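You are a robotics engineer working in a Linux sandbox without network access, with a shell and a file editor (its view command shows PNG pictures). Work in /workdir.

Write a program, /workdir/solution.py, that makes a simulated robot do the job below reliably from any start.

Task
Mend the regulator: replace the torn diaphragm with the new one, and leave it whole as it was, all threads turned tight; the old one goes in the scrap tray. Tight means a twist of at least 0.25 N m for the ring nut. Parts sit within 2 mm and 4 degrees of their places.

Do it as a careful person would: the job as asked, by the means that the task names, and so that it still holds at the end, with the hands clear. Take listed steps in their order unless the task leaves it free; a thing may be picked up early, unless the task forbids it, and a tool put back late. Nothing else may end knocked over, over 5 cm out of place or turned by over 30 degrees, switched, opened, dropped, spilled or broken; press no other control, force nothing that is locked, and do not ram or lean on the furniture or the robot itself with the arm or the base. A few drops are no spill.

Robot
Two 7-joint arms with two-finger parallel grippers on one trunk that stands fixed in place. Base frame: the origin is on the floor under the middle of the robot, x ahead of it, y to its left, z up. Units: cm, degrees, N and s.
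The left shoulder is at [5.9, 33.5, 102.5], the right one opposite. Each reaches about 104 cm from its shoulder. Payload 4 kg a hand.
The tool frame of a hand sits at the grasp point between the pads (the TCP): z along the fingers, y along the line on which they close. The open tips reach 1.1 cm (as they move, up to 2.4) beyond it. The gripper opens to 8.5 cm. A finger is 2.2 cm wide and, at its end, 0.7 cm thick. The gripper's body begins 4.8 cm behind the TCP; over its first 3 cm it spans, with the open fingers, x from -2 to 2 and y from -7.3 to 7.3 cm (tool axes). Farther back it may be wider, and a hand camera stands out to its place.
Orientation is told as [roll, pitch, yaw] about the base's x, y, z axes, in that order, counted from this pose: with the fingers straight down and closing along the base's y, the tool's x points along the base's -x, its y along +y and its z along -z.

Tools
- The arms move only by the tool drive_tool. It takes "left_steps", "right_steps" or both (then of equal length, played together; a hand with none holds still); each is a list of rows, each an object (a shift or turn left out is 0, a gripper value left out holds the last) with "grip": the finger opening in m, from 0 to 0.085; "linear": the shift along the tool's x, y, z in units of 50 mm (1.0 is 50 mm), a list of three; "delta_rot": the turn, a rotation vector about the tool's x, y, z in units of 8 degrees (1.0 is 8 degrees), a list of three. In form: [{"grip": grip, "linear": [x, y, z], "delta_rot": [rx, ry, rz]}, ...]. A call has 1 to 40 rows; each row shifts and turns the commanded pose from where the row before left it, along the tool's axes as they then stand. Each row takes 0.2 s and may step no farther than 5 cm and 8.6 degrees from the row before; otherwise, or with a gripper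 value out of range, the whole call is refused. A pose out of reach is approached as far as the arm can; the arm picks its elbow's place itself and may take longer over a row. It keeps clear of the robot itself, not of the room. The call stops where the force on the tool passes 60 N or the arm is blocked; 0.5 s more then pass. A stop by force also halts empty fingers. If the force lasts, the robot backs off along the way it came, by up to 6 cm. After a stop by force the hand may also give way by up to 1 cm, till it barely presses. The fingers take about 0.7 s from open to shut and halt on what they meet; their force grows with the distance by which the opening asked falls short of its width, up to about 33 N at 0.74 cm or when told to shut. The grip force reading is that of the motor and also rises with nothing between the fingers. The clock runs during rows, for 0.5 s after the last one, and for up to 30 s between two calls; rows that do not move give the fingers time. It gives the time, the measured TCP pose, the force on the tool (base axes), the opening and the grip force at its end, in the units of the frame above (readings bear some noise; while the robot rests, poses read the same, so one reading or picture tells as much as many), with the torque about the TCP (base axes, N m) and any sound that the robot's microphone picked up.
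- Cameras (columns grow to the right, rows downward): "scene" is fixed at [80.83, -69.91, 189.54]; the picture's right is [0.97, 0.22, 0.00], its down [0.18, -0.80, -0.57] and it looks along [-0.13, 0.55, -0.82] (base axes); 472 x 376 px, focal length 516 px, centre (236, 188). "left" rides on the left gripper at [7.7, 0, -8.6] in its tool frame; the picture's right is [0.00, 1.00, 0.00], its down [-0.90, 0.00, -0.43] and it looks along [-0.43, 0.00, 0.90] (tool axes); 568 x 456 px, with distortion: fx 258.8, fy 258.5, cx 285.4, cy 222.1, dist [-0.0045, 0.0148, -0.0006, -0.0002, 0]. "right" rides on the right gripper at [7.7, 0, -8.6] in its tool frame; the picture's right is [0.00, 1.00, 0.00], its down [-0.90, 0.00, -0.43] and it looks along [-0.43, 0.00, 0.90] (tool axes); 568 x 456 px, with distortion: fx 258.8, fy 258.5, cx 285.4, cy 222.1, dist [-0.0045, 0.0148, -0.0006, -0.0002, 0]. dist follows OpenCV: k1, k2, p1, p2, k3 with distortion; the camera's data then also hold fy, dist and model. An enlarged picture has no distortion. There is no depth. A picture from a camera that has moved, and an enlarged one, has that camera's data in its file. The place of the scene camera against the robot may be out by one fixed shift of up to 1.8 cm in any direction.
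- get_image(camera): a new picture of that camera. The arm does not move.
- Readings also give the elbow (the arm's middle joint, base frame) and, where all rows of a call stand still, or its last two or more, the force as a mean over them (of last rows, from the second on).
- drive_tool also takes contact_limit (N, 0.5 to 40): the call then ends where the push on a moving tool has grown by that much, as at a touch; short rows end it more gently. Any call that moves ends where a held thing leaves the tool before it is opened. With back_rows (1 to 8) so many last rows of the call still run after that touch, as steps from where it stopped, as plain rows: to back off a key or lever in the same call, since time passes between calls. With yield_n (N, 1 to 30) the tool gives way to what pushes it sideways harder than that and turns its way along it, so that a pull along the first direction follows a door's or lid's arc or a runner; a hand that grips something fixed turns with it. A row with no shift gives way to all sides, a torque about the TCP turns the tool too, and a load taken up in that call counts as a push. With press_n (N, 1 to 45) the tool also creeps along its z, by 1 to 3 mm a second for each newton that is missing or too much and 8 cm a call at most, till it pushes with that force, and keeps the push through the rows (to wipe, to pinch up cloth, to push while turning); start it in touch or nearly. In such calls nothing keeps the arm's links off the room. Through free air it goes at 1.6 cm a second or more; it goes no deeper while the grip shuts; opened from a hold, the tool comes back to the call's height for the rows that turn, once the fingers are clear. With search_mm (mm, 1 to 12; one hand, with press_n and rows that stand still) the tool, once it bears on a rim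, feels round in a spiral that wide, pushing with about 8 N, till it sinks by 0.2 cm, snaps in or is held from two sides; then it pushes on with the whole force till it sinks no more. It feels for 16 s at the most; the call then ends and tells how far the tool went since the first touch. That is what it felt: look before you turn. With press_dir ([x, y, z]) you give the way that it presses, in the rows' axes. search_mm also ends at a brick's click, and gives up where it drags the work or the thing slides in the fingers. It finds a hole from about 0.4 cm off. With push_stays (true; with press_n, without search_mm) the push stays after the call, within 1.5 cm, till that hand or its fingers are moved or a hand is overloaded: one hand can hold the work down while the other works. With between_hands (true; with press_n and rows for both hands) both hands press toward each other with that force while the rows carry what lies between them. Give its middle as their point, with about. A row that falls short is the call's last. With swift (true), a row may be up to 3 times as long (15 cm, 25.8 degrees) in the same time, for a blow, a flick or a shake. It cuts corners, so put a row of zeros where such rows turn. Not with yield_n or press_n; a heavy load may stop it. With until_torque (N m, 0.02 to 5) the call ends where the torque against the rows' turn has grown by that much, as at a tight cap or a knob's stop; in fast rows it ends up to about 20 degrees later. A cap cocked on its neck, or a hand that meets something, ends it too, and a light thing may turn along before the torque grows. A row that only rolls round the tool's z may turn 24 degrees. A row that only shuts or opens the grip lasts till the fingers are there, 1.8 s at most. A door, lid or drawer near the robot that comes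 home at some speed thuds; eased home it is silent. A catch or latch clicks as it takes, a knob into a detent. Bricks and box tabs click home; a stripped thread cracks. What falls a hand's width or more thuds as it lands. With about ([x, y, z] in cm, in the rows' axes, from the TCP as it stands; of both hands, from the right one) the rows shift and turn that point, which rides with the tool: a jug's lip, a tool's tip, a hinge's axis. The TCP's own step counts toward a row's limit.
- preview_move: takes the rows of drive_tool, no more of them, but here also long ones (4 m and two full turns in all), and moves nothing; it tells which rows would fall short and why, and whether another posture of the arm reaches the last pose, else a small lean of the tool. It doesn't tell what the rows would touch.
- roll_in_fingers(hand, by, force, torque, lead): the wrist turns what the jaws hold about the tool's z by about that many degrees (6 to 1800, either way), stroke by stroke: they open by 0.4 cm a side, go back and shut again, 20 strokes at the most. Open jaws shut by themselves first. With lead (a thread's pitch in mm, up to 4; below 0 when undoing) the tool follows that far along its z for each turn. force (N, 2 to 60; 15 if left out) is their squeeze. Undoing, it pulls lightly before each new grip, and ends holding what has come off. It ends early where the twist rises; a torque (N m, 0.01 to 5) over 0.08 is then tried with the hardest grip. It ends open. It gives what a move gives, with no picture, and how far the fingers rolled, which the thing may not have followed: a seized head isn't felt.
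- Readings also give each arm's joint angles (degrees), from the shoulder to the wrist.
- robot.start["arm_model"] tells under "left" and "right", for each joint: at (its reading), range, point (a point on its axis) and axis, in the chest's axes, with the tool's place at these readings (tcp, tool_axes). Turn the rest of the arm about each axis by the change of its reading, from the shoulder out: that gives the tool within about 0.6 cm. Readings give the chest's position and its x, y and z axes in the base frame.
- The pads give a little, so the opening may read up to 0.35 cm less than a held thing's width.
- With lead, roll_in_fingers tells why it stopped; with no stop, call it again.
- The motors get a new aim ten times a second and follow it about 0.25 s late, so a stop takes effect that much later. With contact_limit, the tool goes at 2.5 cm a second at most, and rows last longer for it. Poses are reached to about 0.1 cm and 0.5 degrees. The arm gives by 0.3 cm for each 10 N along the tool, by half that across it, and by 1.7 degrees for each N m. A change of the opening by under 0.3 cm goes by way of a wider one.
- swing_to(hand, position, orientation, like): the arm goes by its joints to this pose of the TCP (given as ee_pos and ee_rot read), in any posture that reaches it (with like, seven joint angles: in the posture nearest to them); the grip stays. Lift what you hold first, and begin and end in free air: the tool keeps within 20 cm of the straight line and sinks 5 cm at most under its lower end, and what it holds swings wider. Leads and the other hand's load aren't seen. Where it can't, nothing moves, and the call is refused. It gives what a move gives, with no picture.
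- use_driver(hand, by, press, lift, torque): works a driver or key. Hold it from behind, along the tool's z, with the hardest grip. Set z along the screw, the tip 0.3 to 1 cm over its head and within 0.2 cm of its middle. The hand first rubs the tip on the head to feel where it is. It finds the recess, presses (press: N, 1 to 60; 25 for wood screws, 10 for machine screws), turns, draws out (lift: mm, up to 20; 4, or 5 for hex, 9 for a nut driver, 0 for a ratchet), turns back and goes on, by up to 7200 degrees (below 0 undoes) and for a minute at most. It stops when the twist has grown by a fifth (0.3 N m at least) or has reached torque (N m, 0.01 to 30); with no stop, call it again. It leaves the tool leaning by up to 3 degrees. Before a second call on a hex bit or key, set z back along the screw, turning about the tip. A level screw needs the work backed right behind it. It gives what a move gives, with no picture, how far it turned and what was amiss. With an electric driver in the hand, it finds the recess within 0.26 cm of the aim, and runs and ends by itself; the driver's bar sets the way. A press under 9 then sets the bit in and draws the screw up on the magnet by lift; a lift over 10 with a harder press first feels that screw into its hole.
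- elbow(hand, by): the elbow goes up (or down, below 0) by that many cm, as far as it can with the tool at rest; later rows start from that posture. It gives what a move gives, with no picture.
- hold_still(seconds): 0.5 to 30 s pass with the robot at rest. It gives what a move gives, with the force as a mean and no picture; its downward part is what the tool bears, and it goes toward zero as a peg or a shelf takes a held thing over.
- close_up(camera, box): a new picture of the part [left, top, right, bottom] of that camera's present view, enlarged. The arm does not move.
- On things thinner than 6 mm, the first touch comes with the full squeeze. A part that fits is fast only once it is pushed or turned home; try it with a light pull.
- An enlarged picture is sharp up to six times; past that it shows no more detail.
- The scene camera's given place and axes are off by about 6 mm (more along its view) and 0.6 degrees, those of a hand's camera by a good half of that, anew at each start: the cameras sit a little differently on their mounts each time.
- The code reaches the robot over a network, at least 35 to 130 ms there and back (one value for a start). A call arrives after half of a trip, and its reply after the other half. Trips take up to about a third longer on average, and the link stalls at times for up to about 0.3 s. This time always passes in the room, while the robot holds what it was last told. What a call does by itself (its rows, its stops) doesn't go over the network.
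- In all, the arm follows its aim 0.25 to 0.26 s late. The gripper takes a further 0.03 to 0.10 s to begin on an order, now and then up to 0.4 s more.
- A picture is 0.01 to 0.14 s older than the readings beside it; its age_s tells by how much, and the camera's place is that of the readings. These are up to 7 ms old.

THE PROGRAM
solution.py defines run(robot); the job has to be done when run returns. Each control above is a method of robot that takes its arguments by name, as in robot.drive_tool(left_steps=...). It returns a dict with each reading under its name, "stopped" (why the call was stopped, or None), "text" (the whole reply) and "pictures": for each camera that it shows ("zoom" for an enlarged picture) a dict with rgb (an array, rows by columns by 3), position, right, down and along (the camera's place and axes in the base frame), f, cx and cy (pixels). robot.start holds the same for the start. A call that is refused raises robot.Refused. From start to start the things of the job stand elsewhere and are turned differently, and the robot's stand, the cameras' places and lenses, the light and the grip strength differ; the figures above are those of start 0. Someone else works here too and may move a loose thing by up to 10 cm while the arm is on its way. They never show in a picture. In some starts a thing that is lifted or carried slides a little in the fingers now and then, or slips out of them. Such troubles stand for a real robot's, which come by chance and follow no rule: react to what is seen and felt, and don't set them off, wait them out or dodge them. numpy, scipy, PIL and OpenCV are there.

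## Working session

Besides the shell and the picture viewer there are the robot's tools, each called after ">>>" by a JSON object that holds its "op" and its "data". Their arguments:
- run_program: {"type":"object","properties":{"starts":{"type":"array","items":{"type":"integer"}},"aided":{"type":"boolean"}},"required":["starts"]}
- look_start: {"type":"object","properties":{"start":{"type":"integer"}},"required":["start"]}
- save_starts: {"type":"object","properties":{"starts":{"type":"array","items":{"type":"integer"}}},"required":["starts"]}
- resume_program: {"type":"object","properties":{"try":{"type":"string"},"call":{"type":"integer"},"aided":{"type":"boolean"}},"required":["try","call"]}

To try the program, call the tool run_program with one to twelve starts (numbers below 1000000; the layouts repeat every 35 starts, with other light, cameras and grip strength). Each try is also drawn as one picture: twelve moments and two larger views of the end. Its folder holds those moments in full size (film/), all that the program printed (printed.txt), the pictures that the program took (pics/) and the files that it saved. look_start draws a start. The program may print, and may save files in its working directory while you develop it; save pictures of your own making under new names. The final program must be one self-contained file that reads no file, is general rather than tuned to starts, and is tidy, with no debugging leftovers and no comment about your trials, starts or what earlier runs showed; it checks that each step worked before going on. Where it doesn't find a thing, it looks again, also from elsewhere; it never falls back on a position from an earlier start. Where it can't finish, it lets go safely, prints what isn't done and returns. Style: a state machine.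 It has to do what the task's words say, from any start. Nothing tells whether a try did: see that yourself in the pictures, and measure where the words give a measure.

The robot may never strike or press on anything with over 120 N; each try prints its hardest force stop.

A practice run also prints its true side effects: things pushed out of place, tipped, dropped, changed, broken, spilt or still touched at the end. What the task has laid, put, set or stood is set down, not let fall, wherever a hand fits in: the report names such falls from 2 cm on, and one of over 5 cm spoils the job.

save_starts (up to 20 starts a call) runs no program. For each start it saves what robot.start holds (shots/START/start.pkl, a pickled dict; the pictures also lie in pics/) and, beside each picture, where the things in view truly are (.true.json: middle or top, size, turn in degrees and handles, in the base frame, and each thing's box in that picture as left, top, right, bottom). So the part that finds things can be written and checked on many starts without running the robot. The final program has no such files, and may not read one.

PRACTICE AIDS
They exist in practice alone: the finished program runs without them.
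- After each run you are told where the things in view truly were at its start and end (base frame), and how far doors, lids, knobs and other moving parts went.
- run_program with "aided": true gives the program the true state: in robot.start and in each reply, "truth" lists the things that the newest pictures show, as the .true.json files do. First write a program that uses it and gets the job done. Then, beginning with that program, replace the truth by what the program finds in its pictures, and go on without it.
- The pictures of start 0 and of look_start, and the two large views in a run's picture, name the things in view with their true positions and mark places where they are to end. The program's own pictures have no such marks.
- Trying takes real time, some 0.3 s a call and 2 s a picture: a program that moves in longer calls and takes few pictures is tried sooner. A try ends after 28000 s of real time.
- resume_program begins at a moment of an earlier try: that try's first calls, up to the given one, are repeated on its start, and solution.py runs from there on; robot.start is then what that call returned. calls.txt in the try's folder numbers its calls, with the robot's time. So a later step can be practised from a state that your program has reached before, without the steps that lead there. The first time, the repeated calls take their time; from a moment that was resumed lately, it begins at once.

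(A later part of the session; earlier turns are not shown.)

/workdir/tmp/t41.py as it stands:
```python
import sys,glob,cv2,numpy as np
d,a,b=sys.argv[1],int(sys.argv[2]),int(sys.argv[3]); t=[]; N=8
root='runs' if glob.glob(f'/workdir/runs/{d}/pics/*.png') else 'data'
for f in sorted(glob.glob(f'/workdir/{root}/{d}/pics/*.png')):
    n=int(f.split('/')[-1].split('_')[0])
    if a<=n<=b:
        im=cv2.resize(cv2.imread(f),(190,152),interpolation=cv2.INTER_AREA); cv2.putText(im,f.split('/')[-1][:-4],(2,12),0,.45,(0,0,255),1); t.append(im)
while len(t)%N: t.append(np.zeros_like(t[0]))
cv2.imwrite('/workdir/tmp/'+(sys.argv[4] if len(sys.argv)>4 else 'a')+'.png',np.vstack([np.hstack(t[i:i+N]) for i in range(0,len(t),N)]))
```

View /workdir/tmp/c1.png

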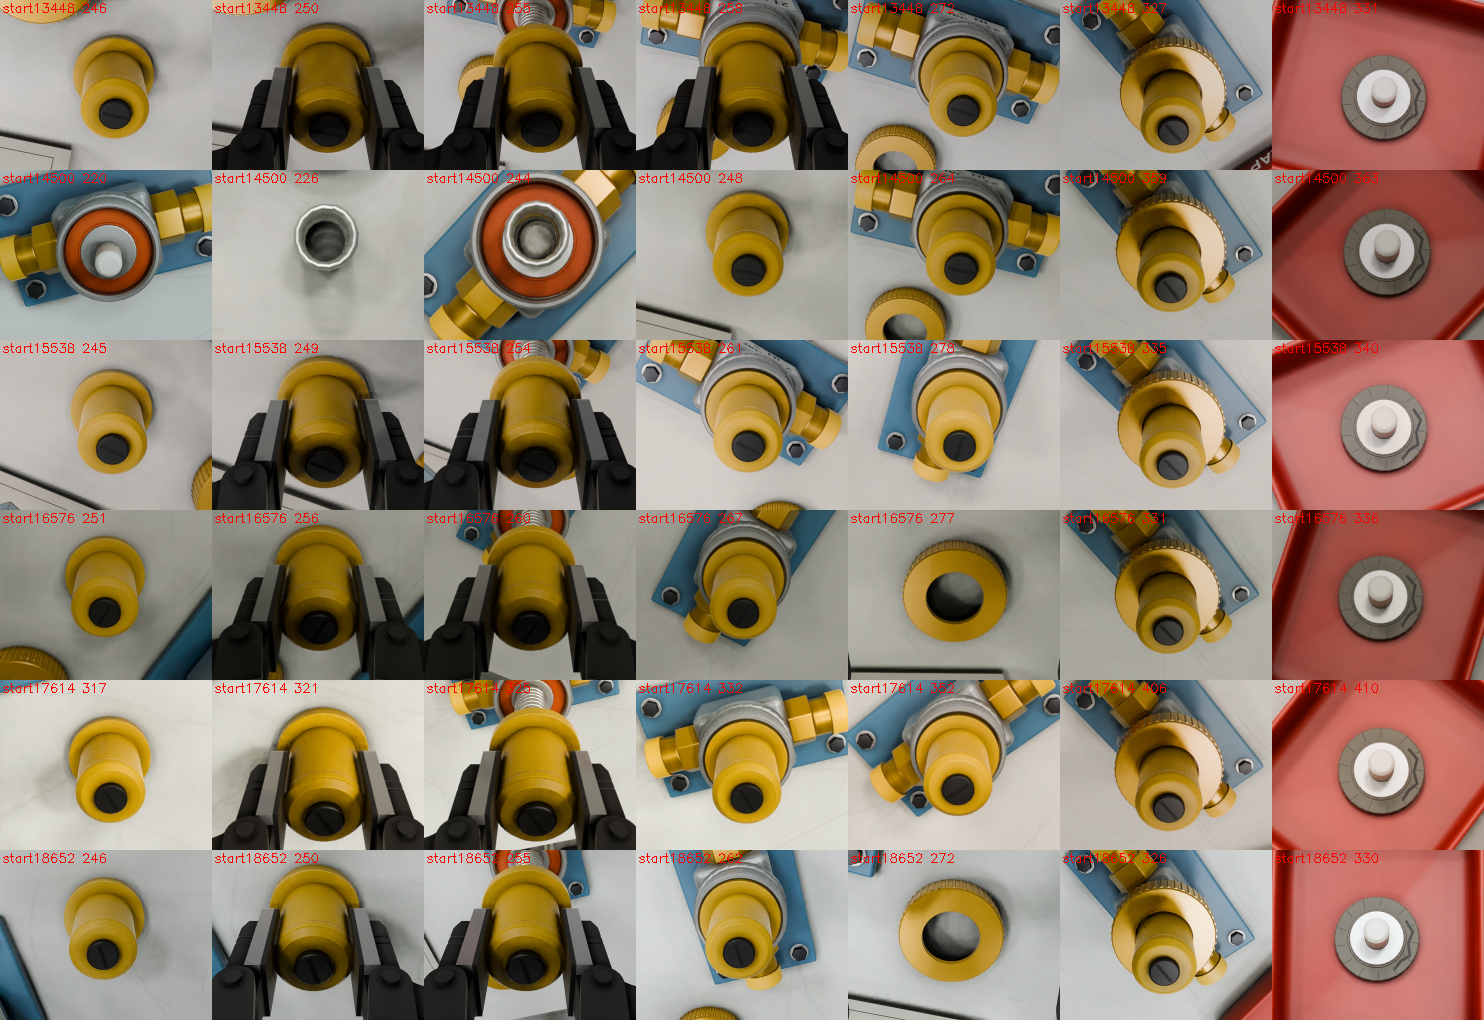

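View /workdir/tmp/c2.png

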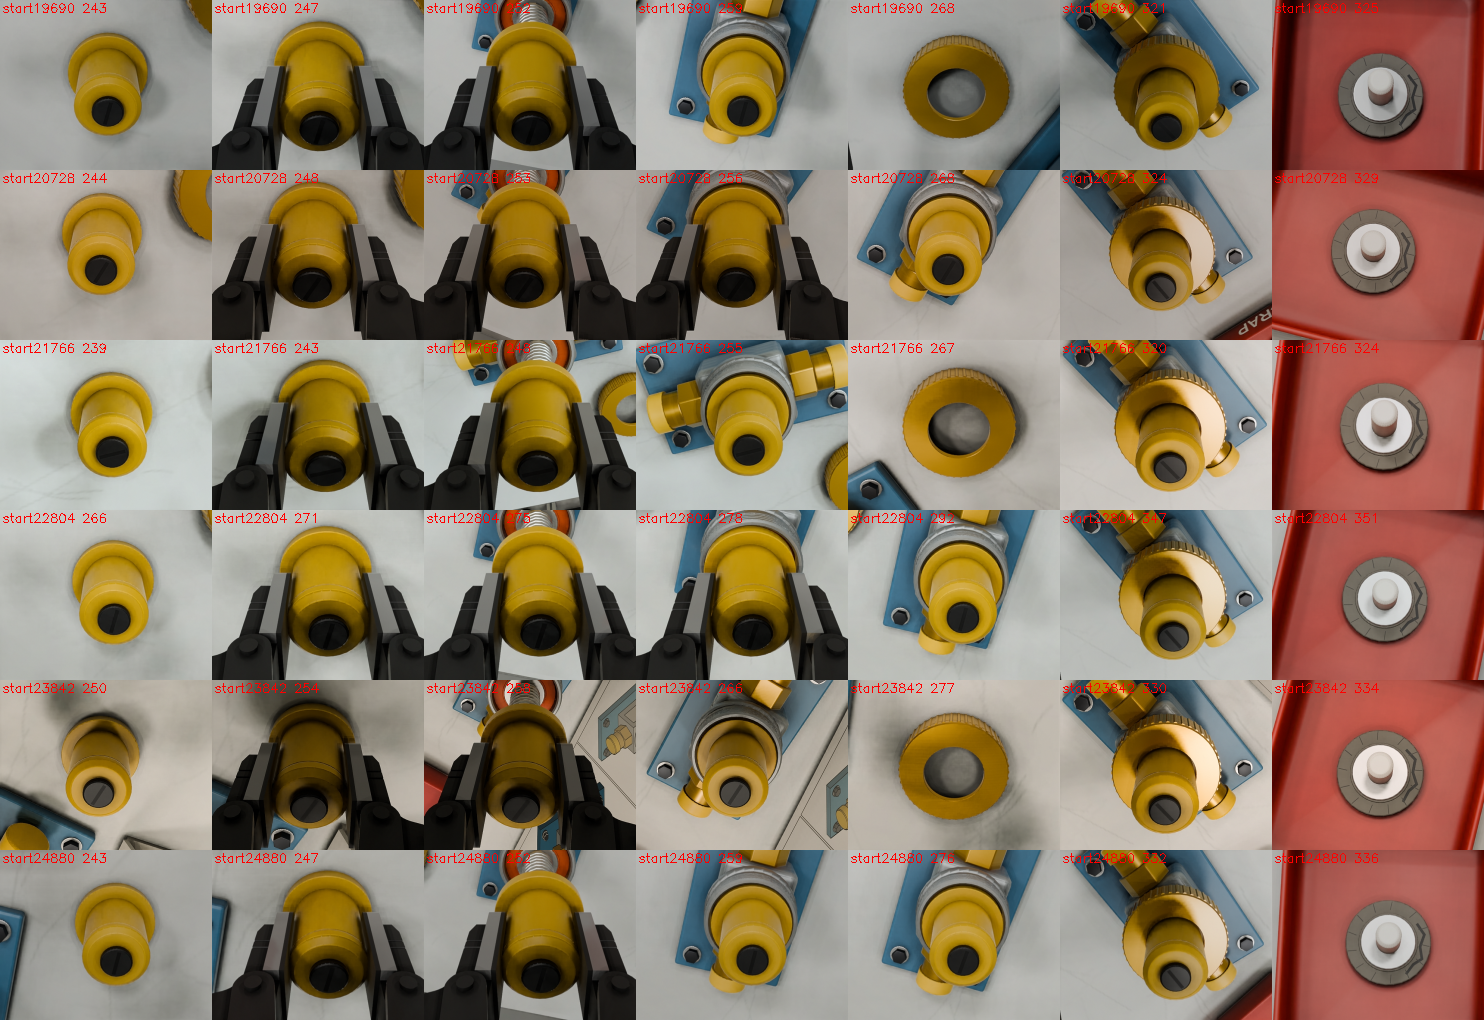

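```bash
cd /workdir && cmp solution.py tmp/final_b.py && echo same; for s in 14500 17614 22804; do echo == $s; ls runs/060_start$s; ls runs/060_start$s/pics | grep png | tr '\n' ' '; echo; done; sed -n 1,12p runs/060_start14500/calls.txt
```

```text
same
== 14500
calls.txt
film
film.png
pics
printed.txt
solution.py
000_left.png 000_right.png 000_scene.png 001_scene.png 006_left.png 008_left.png 012_zoom.png 013_left.png 016_zoom.png 020_zoom.png 021_left.png 025_zoom.png 028_zoom.png 032_zoom.png 033_left.png 037_zoom.png 044_right.png 047_right.png 051_zoom.png 052_right.png 056_zoom.png 059_zoom.png 060_right.png 064_zoom.png 067_zoom.png 071_zoom.png 072_right.png 076_zoom.png 080_zoom.png 084_zoom.png 087_zoom.png 094_zoom.png 147_zoom.png 163_zoom.png 180_zoom.png 192_right.png 201_zoom.png 204_zoom.png 208_zoom.png 213_zoom.png 220_zoom.png 226_zoom.png 244_zoom.png 248_zoom.png 252_zoom.png 256_zoom.png 264_zoom.png 267_zoom.png 277_zoom.png 280_zoom.png 284_zoom.png 291_left.png 294_left.png 297_zoom.png 301_zoom.png 304_zoom.png 307_zoom.png 311_zoom.png 316_zoom.png 323_zoom.png 359_zoom.png 362_left.png 363_zoom.png 
== 17614
calls.txt
film
film.png
pics
printed.txt
solution.py
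000_left.png 000_right.png 000_scene.png 001_scene.png 006_left.png 008_left.png 012_zoom.png 013_left.png 017_zoom.png 020_zoom.png 021_left.png 025_zoom.png 028_zoom.png 032_zoom.png 033_left.png 037_zoom.png 040_left.png 042_left.png 046_zoom.png 050_zoom.png 054_zoom.png 058_zoom.png 112_zoom.png 133_zoom.png 146_zoom.png 149_zoom.png 152_zoom.png 156_zoom.png 159_zoom.png 162_zoom.png 178_left.png 180_left.png 183_zoom.png 187_zoom.png 191_zoom.png 207_left.png 209_left.png 212_zoom.png 215_zoom.png 220_zoom.png 223_zoom.png 226_zoom.png 230_zoom.png 235_zoom.png 236_right.png 239_zoom.png 243_zoom.png 244_right.png 247_zoom.png 250_zoom.png 253_zoom.png 254_right.png 257_zoom.png 267_right.png 275_zoom.png 279_zoom.png 283_zoom.png 287_zoom.png 294_zoom.png 298_zoom.png 313_zoom.png 317_zoom.png 321_zoom.png 325_zoom.png 332_zoom.png 338_zoom.png 348_zoom.png 352_zoom.png 355_zoom.png 359_zoom.png 363_zoom.png 370_zoom.png 406_zoom.png 409_left.png 410_zoom.png 
== 22804
calls.txt
film
film.png
pics
printed.txt
solution.py
000_left.png 000_right.png 000_scene.png 001_scene.png 006_left.png 009_left.png 013_zoom.png 014_left.png 017_zoom.png 021_zoom.png 022_left.png 026_zoom.png 029_zoom.png 034_zoom.png 035_left.png 039_zoom.png 046_right.png 048_right.png 052_zoom.png 053_right.png 057_zoom.png 061_zoom.png 062_right.png 066_zoom.png 069_zoom.png 074_zoom.png 075_right.png 079_zoom.png 083_zoom.png 087_zoom.png 091_zoom.png 098_zoom.png 150_left.png 153_left.png 157_zoom.png 160_zoom.png 163_zoom.png 179_zoom.png 195_zoom.png 207_left.png 211_left.png 221_zoom.png 227_zoom.png 231_zoom.png 234_zoom.png 242_zoom.png 247_zoom.png 263_zoom.png 266_zoom.png 271_zoom.png 275_zoom.png 278_zoom.png 286_zoom.png 289_zoom.png 292_zoom.png 295_zoom.png 299_zoom.png 304_zoom.png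 311_zoom.png 347_zoom.png 350_left.png 351_zoom.png 
1 0.1 s get_image
2 1.3 s drive_tool
3 4.3 s drive_tool
4 9.3 s drive_tool
5 9.3 s get_image
6 11.3 s drive_tool
7 11.4 s get_image
8 13.7 s drive_tool
9 14.9 s drive_tool
10 15.0 s close_up
11 15.1 s get_image
12 17.8 s drive_tool
```

```bash
cd /workdir && python3 tmp/t41.py 060_start14500 256 323 e1 && python3 tmp/t41.py 060_start17614 112 230 e2 && python3 tmp/t41.py 060_start22804 83 195 e3; sed -n 275,312p runs/060_start14500/calls.txt | tr '\n' ';'; echo; sed -n 112,225p runs/060_start17614/calls.txt | tr '\n' ';'; echo; sed -n 128,165p runs/060_start22804/calls.txt | tr '\n' ';'
```

```text
275 441.8 s drive_tool;276 441.9 s close_up;277 442.8 s drive_tool;278 448.1 s drive_tool;279 449.1 s drive_tool;280 450.2 s drive_tool;281 451.2 s drive_tool;282 452.2 s drive_tool;283 452.3 s close_up;284 456.4 s drive_tool;285 457.2 s drive_tool;286 460.4 s drive_tool;287 462.1 s drive_tool;288 462.8 s drive_tool;289 470.4 s drive_tool;290 471.4 s drive_tool;291 476.3 s drive_tool;292 477.1 s drive_tool;293 478.8 s drive_tool;294 486.4 s drive_tool;295 487.4 s drive_tool;296 492.5 s drive_tool;297 493.3 s drive_tool;298 494.8 s drive_tool;299 503.1 s drive_tool;300 504.9 s drive_tool;301 510.1 s drive_tool;302 510.8 s drive_tool;303 512.3 s drive_tool;304 519.5 s drive_tool;305 521.2 s drive_tool;306 522.2 s drive_tool;307 527.3 s drive_tool;308 528.1 s drive_tool;309 529.8 s drive_tool;310 530.7 s drive_tool;311 532.4 s drive_tool;312 533.4 s drive_tool;
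112 193.1 s drive_tool;113 194.6 s drive_tool;114 196.3 s drive_tool;115 197.5 s drive_tool;116 198.9 s drive_tool;117 200.0 s drive_tool;118 201.2 s drive_tool;119 202.2 s drive_tool;120 206.0 s drive_tool;121 206.0 s close_up;122 210.0 s drive_tool;123 210.8 s drive_tool;124 210.8 s close_up;125 211.6 s drive_tool;126 215.5 s drive_tool;127 215.5 s close_up;128 225.8 s drive_tool;129 226.8 s drive_tool;130 226.9 s close_up;131 227.7 s drive_tool;132 231.4 s drive_tool;133 231.5 s close_up;134 235.3 s drive_tool;135 236.1 s drive_tool;136 236.1 s close_up;137 248.2 s drive_tool;138 249.4 s drive_tool;139 250.4 s drive_tool;140 252.2 s drive_tool;141 253.3 s drive_tool;142 254.8 s drive_tool;143 258.6 s drive_tool;144 259.4 s drive_tool;145 261.7 s drive_tool;146 262.7 s drive_tool;147 263.9 s drive_tool;148 265.1 s drive_tool;149 266.6 s drive_tool;150 266.7 s get_image;151 268.7 s drive_tool;152 268.8 s get_image;153 272.5 s drive_tool;154 273.3 s drive_tool;155 273.4 s close_up;156 277.2 s drive_tool;157 278.3 s drive_tool;158 278.4 s close_up;159 279.1 s drive_tool;160 282.9 s drive_tool;161 283.7 s drive_tool;162 283.8 s close_up;163 292.1 s drive_tool;164 292.8 s drive_tool;165 293.8 s drive_tool;166 295.6 s drive_tool;167 296.8 s drive_tool;168 298.0 s drive_tool;169 301.1 s drive_tool;170 302.0 s drive_tool;171 304.5 s drive_tool;172 305.4 s drive_tool;173 306.8 s drive_tool;174 308.0 s drive_tool;175 311.4 s drive_tool;176 311.5 s get_image;177 313.3 s drive_tool;178 313.3 s get_image;179 316.9 s drive_tool;180 317.7 s drive_tool;181 317.8 s close_up;182 321.6 s drive_tool;183 322.5 s drive_tool;184 322.6 s close_up;185 323.4 s drive_tool;186 327.3 s drive_tool;187 328.2 s drive_tool;188 328.3 s close_up;189 329.9 s drive_tool;190 336.9 s drive_tool;191 337.0 s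 close_up;192 340.8 s drive_tool;193 341.6 s drive_tool;194 341.6 s close_up;195 342.4 s drive_tool;196 346.2 s drive_tool;197 346.2 s close_up;198 350.6 s drive_tool;199 353.6 s drive_tool;200 356.9 s drive_tool;201 358.9 s drive_tool;202 359.0 s close_up;203 359.0 s get_image;204 361.6 s drive_tool;205 362.6 s drive_tool;206 362.7 s close_up;207 363.9 s drive_tool;208 367.0 s drive_tool;209 367.1 s close_up;210 367.1 s get_image;211 371.2 s drive_tool;212 372.5 s drive_tool;213 372.6 s close_up;214 373.4 s drive_tool;215 375.8 s drive_tool;216 375.8 s close_up;217 377.0 s drive_tool;218 379.4 s drive_tool;219 379.5 s close_up;220 379.5 s get_image;221 381.3 s drive_tool;222 382.5 s drive_tool;223 382.6 s close_up;224 384.8 s drive_tool;225 387.7 s drive_tool;
128 217.2 s drive_tool;129 218.6 s drive_tool;130 218.7 s close_up;131 219.7 s drive_tool;132 221.5 s drive_tool;133 221.6 s close_up;134 223.5 s drive_tool;135 224.3 s drive_tool;136 224.3 s close_up;137 230.3 s drive_tool;138 232.7 s drive_tool;139 233.7 s drive_tool;140 235.4 s drive_tool;141 236.6 s drive_tool;142 238.5 s drive_tool;143 241.9 s drive_tool;144 242.7 s drive_tool;145 245.0 s drive_tool;146 246.0 s drive_tool;147 247.3 s drive_tool;148 248.3 s drive_tool;149 249.5 s drive_tool;150 249.5 s close_up;151 250.7 s drive_tool;152 252.5 s drive_tool;153 253.3 s drive_tool;154 254.7 s drive_tool;155 256.5 s drive_tool;156 257.7 s drive_tool;157 259.1 s drive_tool;158 261.5 s drive_tool;159 262.3 s drive_tool;160 264.6 s drive_tool;161 266.0 s drive_tool;162 267.1 s drive_tool;163 268.3 s drive_tool;164 269.2 s drive_tool;165 269.3 s close_up;
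```

View /workdir/tmp/e1.png

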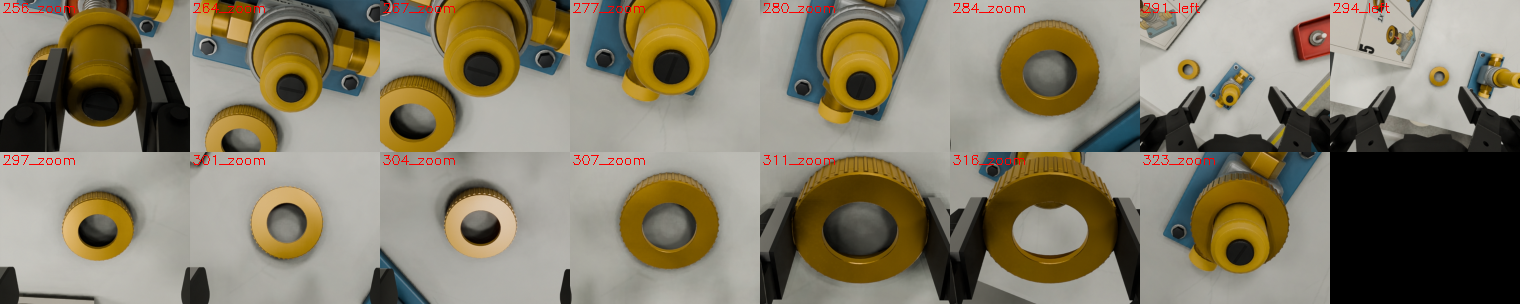

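View /workdir/tmp/e2.png

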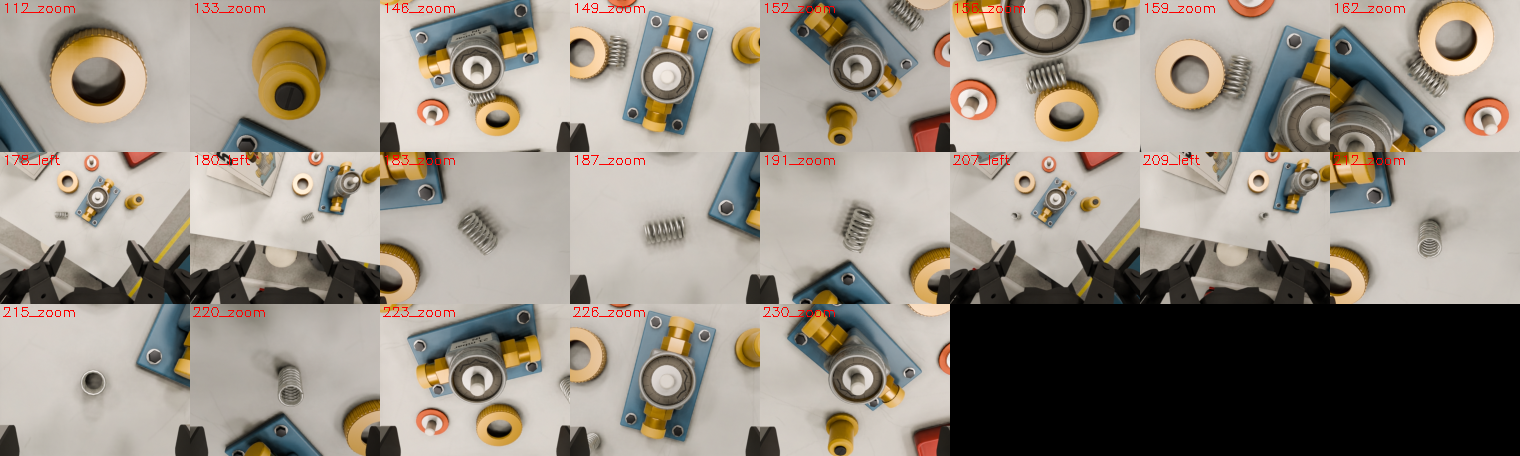

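View /workdir/tmp/e3.png

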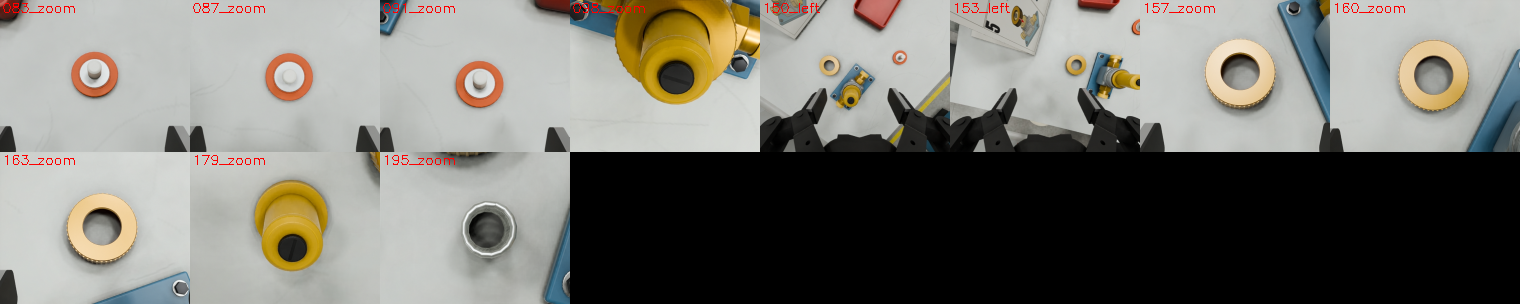

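```bash
cd /workdir && sed -n 1,400p dev/job.py
```

```text
# ---------------------------------------------------------------- the job

LEVEL = np.eye(3)[:2]
# the angles between the tool and a part's axis at which a grasp is sought
SLANTS = (*range(0, 50, 5), *range(50, 190, 10), *range(-70, -180, -10))
# viewpoints as the wrist's twist, the tool's lean and, for the round, the distance
ROUND = ((0, 30, 14), (-65, -10, 6), (-130, 0, 12), (0, 0, 5), (65, 0, 6), (130, 0, 12),
         (90, 25, 6))
NEAR_SIDES, FAR_SIDES = ((-120, -5), (0, 20), (120, -5)), ((-45, 40), (0, 25), (45, 40))
STROKE = 280.0     # degrees that the wrist turns the nut with one grip
TIGHT_TWIST = 0.3  # N m; a little over what is asked
MOST_VISITS = 16   # to one state for one part


class State(Enum):
    """Each state is carried out by the method of Job that bears its name."""
    SURVEY = auto()
    SEARCH = auto()
    UNCOVER = auto()
    RECHECK = auto()
    FIND_TRAY = auto()
    UNSCREW = auto()
    LAY_ASIDE = auto()
    SCRAP = auto()
    FIT = auto()
    ALIGN = auto()
    TIGHTEN = auto()
    CHECK = auto()
    DONE = auto()


class Job:
    """The state machine. After each state the next is chosen from what is then known."""

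    def __init__(self, robot):
        self.link, self.bench = Link(robot), Bench()
        self.hands = [Hand(self.link, side, self.bench) for side in ("left", "right")]
        self.hand = None
        self.tight = self.jammed = self.checked = False
        self.visits = Counter()
        self.failed = []  # the steps that have gone wrong since the last one that worked

    def run(self):
        while (step := self.next_step())[0] is not State.DONE:
            state, part = step
            self.visits[step] += 1
            if self.visits[step] > MOST_VISITS or self.failed[-3:] == [step] * 3:
                break
            try:
                getattr(self, state.name.lower())(*([part] if part else []))
                self.failed.clear()
            except Exception as trouble:  # a fit that breaks down is a failed step as well
                print(f"{state.name}: {trouble}")
                self.failed.append(step)
        self.finish()

    def next_step(self):
        """The next state, and the part that it deals with."""
        bench, stack = self.bench, self.bench.stack
        if bench.map is None:
            return State.SURVEY, None
        if self.hand.hold:
            return State.LAY_ASIDE, self.hand.hold.part
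        if bench.tray is None:
            return State.FIND_TRAY, None
        if (self.failed[-1:] == [(State.SEARCH, bench.spring)] and bench.bonnet not in stack
                and self.visits[State.UNCOVER, None] < 2):
            return State.UNCOVER, None
        for part in reversed(bench.parts):
            if part.pose is None:
                return State.SEARCH, part
        astray = [part for part in bench.whole if part not in stack and not bench.stands_free(part)]
        if astray:
            return State.LAY_ASIDE, min(reversed(astray), key=lambda part: part.balked)
        if bench.old not in stack and not bench.over_tray(bench.old.middle):
            return State.SCRAP, None
        if bench.in_doubt and stack:
            return State.RECHECK, stack[-1]
        if self.jammed or stack != bench.whole[:len(stack)]:
            if stack[-1] is bench.nut:
                return State.UNSCREW, None
            return (State.SCRAP, None) if stack[-1] is bench.old else (State.LAY_ASIDE, stack[-1])
        if stack[-1:] == [bench.bonnet] and not bench.aligned:
            return State.ALIGN, None
        if stack != bench.whole:
            return State.FIT, bench.whole[len(stack)]
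        if not self.tight:
            return State.TIGHTEN, None
        return (State.DONE if self.checked else State.CHECK), None

    def finish(self):
        """Let go safely, take the hand away and tell what is left undone."""
        bench, hand = self.bench, self.hand
        try:
            if hand and hand.hold:
                below = flat(hand.aim) + UP * bench.table
                hand.go([(below, hand.aim_axes)], 0.5, contact_limit=3.5)
                hand.withdraw()
            if hand:
                hand.park()
        except Trouble as trouble:
            print(trouble)
        undone = [f"the {part.name} is not in its place" for part in bench.whole
                  if part not in bench.stack]
        if not (bench.old.pose and bench.over_tray(bench.old.middle)):
            undone.append("the torn diaphragm is not in the scrap tray")
        if not self.tight:
            undone.append("the ring nut is not tightened")
        if not (undone or self.checked):
            undone.append("the last look did not confirm the work")
        print("Not done: " + "; ".join(undone) if undone else "The regulator is mended.")

    # ------------------------------------------------------------ hands

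    def nearest_hand(self, point):
        return min(self.hands, key=lambda hand: span(point - hand.shoulder))

    def use(self, hand, closely=True):
        """Work with this hand from now on; the other one keeps out of the way."""
        if hand is not self.hand:
            for each in self.hands:
                each.aim, each.aim_axes = each.position, each.axes
                if each is not hand:
                    each.park()
            hand.aim, hand.aim_axes = hand.position, hand.axes
            self.hand = hand
        if closely and not hand.camera.measured:
            part = self.bench.bonnet if self.bench.bonnet.pose else self.bench.nut
            self.measure_mount(part.shape, part.pose, 0.05, self.bench.occluders(part))
        return hand

    def measure_mount(self, shape, pose, play, others=()):
        """Look at a round thing from all sides; that gives its pose and the camera's mount."""
        hand, close, wide = self.hand, [], []
        for twist, lean, distance in ROUND:
            hand.look_at(pose.at(shape.height), twist, lean, distance)
            close.append(hand.camera.close(pose.at(0.7 * shape.height), 3.5 + play))
            if distance > 10:
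                wide.append(hand.camera.wide())
            if len(close) == 2 and play > 0.3:
                pose, play = fit_shape(close, shape, pose, play * np.eye(3))[0], 0.3
        pose, agreement = fit_shape(close, shape, pose, play * np.eye(3), others=others,
                                    mount=hand.camera.mount)
        if agreement < 0.55:
            hand.camera.mount[:] = 0.0
            raise Trouble("the close views do not agree")
        hand.camera.measured = True
        for view in wide:
            view.remount(hand.camera.mount)
        return pose, wide

    def plan(self, part, goals, tilts):
        """A hand and a grasp with which the part can be taken and let go at one of the goals."""
        grasps = cache(lambda hand, slant, care: hand.grasps(part, slant, care))
        choices = sorted(product(self.hands, SLANTS),
                         key=lambda choice: abs(choice[1]) + 12 * (choice[0] is not self.hand))
        for care, tilt, (hand, slant) in product((1.0, 0.3, 0.0), tilts, choices):
            if LEANS[0] <= slant - tilt <= LEANS[1]:
                for grasp in grasps(hand, slant, care):
                    if hand.set_down_pose(grasp.hold, goals, tilt, care):
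                        return hand, grasp
        part.balked += 1
        self.bench.lose(part, part.pose.base)
        raise Trouble(f"there is no way to move the {part.name}")

    def placing(self, goals, tilts):
        """The goal and the tool's axes for the held part, turning it no more than need be."""
        for care, tilt in product((1.0, 0.3, -0.5), tilts):
            found = self.hand.set_down_pose(self.hand.hold, goals, tilt, care)
            if found:
                return found
        raise Trouble(f"there is no way to set the {self.hand.hold.part.name} down")

    def fetch(self, part, goals, tilts):
        """Take a part, after a look from close by that shows it to be still there."""
        hand, grasp = self.plan(part, goals, tilts)
        self.use(hand)
        standing = part not in self.bench.stack and part.pose.tilt < 4.0
        behind = grasp.point - 5.5 * grasp.axes[:, 2], grasp.axes
        if standing and part is self.bench.spring:
            hand.look_down_on(part.middle, split_axes(grasp.axes)[1], 14.0)
        else:
            hand.stand_off(*behind)
        if standing:
            self.sight(part)
            if part is self.bench.spring:
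                hand.stand_off(*behind)
        hand.take(grasp)

    # ------------------------------------------------------------ looking

    def sight(self, part, shifts=0.6 * LEVEL, turns=()):
        """Measure a part where it is thought to be; if it is not there, it counts as lost."""
        view = self.hand.camera.close(part.middle, part.shape.radius + 2.0)
        pose, agreement = fit_shape([view], part.shape, part.pose, shifts, turns,
                                    self.bench.occluders(part))
        if agreement < 0.5:
            self.bench.lose(part, part.pose.base)
            raise Trouble(f"the {part.name} is not where it was")
        part.pose = pose

    def read_slot(self):
        """Which way the slot in the bonnet's screw runs."""
        head = self.bench.bonnet.pose.at(BONNET.height)
        self.hand.look_at(head, np.clip(self.hand.present_twist(), -90.0, 90.0), 0.0, 5.0)
        return slot_bearing(self.hand.camera.close(head, 3.0), head)

    def scene(self):
        return View(self.link.call("get_image", camera="scene")["pictures"]["scene"])

    def look_over(self, point, height):
        """Two wide views of a place, from left and right, with the TCP at this height."""
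        hand, views = self.use(self.nearest_hand(point), closely=False), []
        azimuth = hand.azimuth(point)
        for side in (-1, 1):
            over = flat(point) + 9.0 * side * towards(azimuth + 90.0) + UP * height
            for lean, back in ((32.0, 7.0), (20.0, 3.0), (10.0, 0.0)):
                pose = over - back * towards(azimuth), tool_axes(azimuth - 12.0 * side, lean)
                if hand.wrist_bend(*pose) > 33.0:
                    break
            hand.look_from(*pose)
            views.append(hand.camera.wide())
        return views

    def look_outs(self):
        """Points that cover the space in front of both arms."""
        return [flat(hand.shoulder) + 55.0 * towards(turn) + UP * np.mean(TABLE_HEIGHTS)
                for turn in (0.0, -35.0, 35.0) for hand in self.hands]

    # ------------------------------------------------------------ states

    def survey(self):
        """Find the regulator, the leaflet, the tray and the new diaphragm; map the table."""
        bench = self.bench
        guess, score = find_regulator([self.scene()])
        for hint in ([guess] if score > 0.5 else []) + self.look_outs():
            bench.foot = hint
            height = max(self.hands[0].free_height - 4.0, hint[2] + BOARD_HEIGHT + 5.0)
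            views = self.look_over(hint, height)
            foot, score = find_regulator(views)
            if score > 0.55 and span(foot - hint) > 12.0:
                views = self.look_over(foot, height)
                foot, score = find_regulator(views)
            if score > 0.55:
                break
        else:
            raise Trouble("the regulator is nowhere to be seen")
        bench.foot, bench.board = foot, find_board(views, foot)
        self.use(self.nearest_hand(foot), closely=False)
        nut, wide = self.measure_mount(WHOLE_TOP, Pose(foot + UP * NUT_TIGHT), 1.2)
        for view in views:
            view.remount(self.hand.camera.mount)
        views += wide
        bench.foot = foot = nut.base - UP * NUT_TIGHT
        bench.board = find_board(views, foot) or bench.board
        bench.yaw, bench.map = plate_bearing(views, foot), TableMap(views, foot)
        for part in (bench.old, bench.spring, bench.bonnet, bench.nut):
            bench.put_in(part)
        bench.nut.pose, bench.new.last_seen = nut, foot
        self.note_tray(views)
        bench.new.last_seen = next(iter(bench.stray_points(bench.new, views)), foot)

    def note_tray(self, views):
        """Take the tray's place from the view that shows it best; tells whether one does."""
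        held = self.hand.hold and Body(self.hand.hold.part.shape, self.hand.held_pose())
        found = []
        for view in views:
            unknown = self.bench.explained(view) | view.cover(held.hulls(0.4) if held else [])
            fit, tray = find_tray(view, self.bench.table, unknown)
            if fit > 0.8:
                corners = view.project(tray.hulls()[0])
                in_view = np.mean(view.inside(corners) & ~view.lookup(unknown, corners))
                found.append((fit + in_view, tray))
        self.bench.tray = max(found, key=lambda item: item[0], default=(0.0, None))[1]
        return bool(found)

    def find_tray(self):
        """Look for the tray where the scene camera shows it, then all round the regulator."""
        bench, scene = self.bench, self.scene()
        fit, tray = find_tray(scene, bench.table, scene.hidden)
        for point in ([tray.middle] if fit > 0.6 else []) + bench.surroundings():
            if self.note_tray(self.look_over(point, bench.table + 20.0)):
                return
        raise Trouble("the scrap tray is nowhere to be seen")

    def search(self, part):
        """Find a part that has slipped or was moved: near its last place first, then all round."""
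        bench = self.bench
        mouth = flat(bench.foot) + UP * bench.top()
        if span(part.last_seen - mouth) < 5.0 and self.inspect(part, mouth):
            return
        tried = []
        for place in [part.last_seen] + bench.surroundings():
            for point in bench.stray_points(part, self.look_over(place, bench.table + 16.0))[:4]:
                if all(span(point - other) > 3.0 for other in tried):
                    tried.append(point)
                    if self.inspect(part, point):
                        return
        raise Trouble(f"the {part.name} is nowhere to be seen")

    def uncover(self):
        """The spring may have come along inside the bonnet: lift that off and put it elsewhere."""
        spring, bonnet = self.bench.spring, self.bench.bonnet
        self.fetch(bonnet, self.spots(bonnet), bonnet.release_tilts)
        spring.pose = Pose(self.hand.held_pose().base)
        try:
            self.lay_aside(bonnet)
        finally:
            self.bench.lose(spring, spring.pose.base)

    def recheck(self, part):
        """See whether the regulator's topmost part still sits right after a mishap near it."""
        self.bench.lose(part, self.bench.foot)
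        self.search(part)

    def look_round(self, point):
        """Close views of a place from three sides."""
        near = span(point - self.hand.shoulder) < 72.0
        hand, views = self.use(self.hand if near else self.nearest_hand(point)), []
        for twist, lean in NEAR_SIDES if span(point - hand.shoulder) < 68.0 else FAR_SIDES:
            hand.look_at(point, twist, lean, 9.0)
            views.append(hand.camera.close(point, 6.5))
        return views

    def inspect(self, part, point):
        """Tells whether the part is at or near the point, and notes how it lies."""
        bench, half = self.bench, part.shape.height / 2
        pose = locate(bench, part, self.look_round(point), point)
        if pose and span(pose.at(half) - point) > 3.5:
            pose = locate(bench, part, self.look_round(pose.at(half)), pose.at(half))
        if pose is None:
            return False
        part.pose = pose
        if bench.sits_right(part):
            bench.put_in(part)
            if part is bench.nut:
                part.pose.base[2] = min(pose.base[2], part.pose.base[2])
            return True
        bench.settle(part)
        outward = part.pose.axis @ flat(pose.base - self.hand.shoulder) > 0
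        if part is bench.spring and part.pose.tilt > 70.0 and not outward:
            part.pose = upended(part.pose, part.shape.height)  # either end may be its top
        return True

    def grip_to_turn(self, part, height, twist):
        """Grip a part whose underside is this high in the regulator, with the wrist so twisted."""
        hand, grip = self.hand, part.grips[0]
        point = self.bench.foot + UP * (height + grip.height - grip.depth + tip_reach(grip.width))
        axes = tool_axes(hand.azimuth(point) + twist)
        if span(hand.aim - point) < 0.5 and hand.aim[2] < point[2] + 1.5:
            hand.set_grip(grip.width + FINGER_PLAY)
            hand.in_free_air = True
            hand.roll(twist - hand.present_twist(), spin=22.0)
        else:
            hand.travel(point + UP * 6.0, axes, grip=grip.width + FINGER_PLAY)
        if hand.move(point, axes, pace=0.8, contact_limit=8.0):
            hand.in_free_air = False
            hand.set_grip(0.0)
        if not hand.grips(grip.width):
            self.bench.lose(part, point)
            hand.withdraw()
            raise Trouble(f"the fingers did not find the {part.name}")
        part.pose = Pose(self.bench.foot + UP * height)
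        return Hold(part, grip.width, part.pose.seen_from(hand.aim, hand.aim_axes))

    def unscrew(self):
        """Turn the nut off stroke by stroke, with a light pull that shows when it is free."""
        bench, nut = self.bench, self.bench.nut
        hand = self.use(self.nearest_hand(bench.foot))
        if bench.slot is None:
            bench.slot = self.read_slot()
        bench.in_doubt, self.tight, self.jammed = self.jammed, False, False
        height = nut.pose.base[2] - bench.table
        for _ in range(7):
            hold = self.grip_to_turn(nut, height, -STROKE / 2)
            hand.shift(UP * 0.1)
            hand.roll(STROKE, 0.3)
            hand.shift(UP * 0.25)
            pull = -hand.force()[2]
            if pull < 3.0 and hand.grips(hold.width) and height + 0.4 > nut.fitted_height:
                hand.hold, hand.in_free_air = hold, True
                bench.lift_out(nut)
                return
            hand.move(flat(hand.aim) + UP * hand.position[2])
            height = min(height + THREAD_PITCH * STROKE / 360.0, nut.fitted_height - 0.1)
        hand.withdraw()
        raise Trouble("the ring nut does not come off")

    def spots(self, part):
        """Free places for a part, within reach of the hand that is nearest to the regulator."""
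        hand = self.nearest_hand(self.bench.foot)
        return self.bench.free_spots(
            part, lambda points: hand.spare_reach(points + UP * 14.0, tool_axes(0.0)) > 0)

    def lay_aside(self, part):
        """Stand a part on a free spot of the table; one that has tumbled is turned up."""
        spots = self.spots(part)
        if not self.hand.hold:
```

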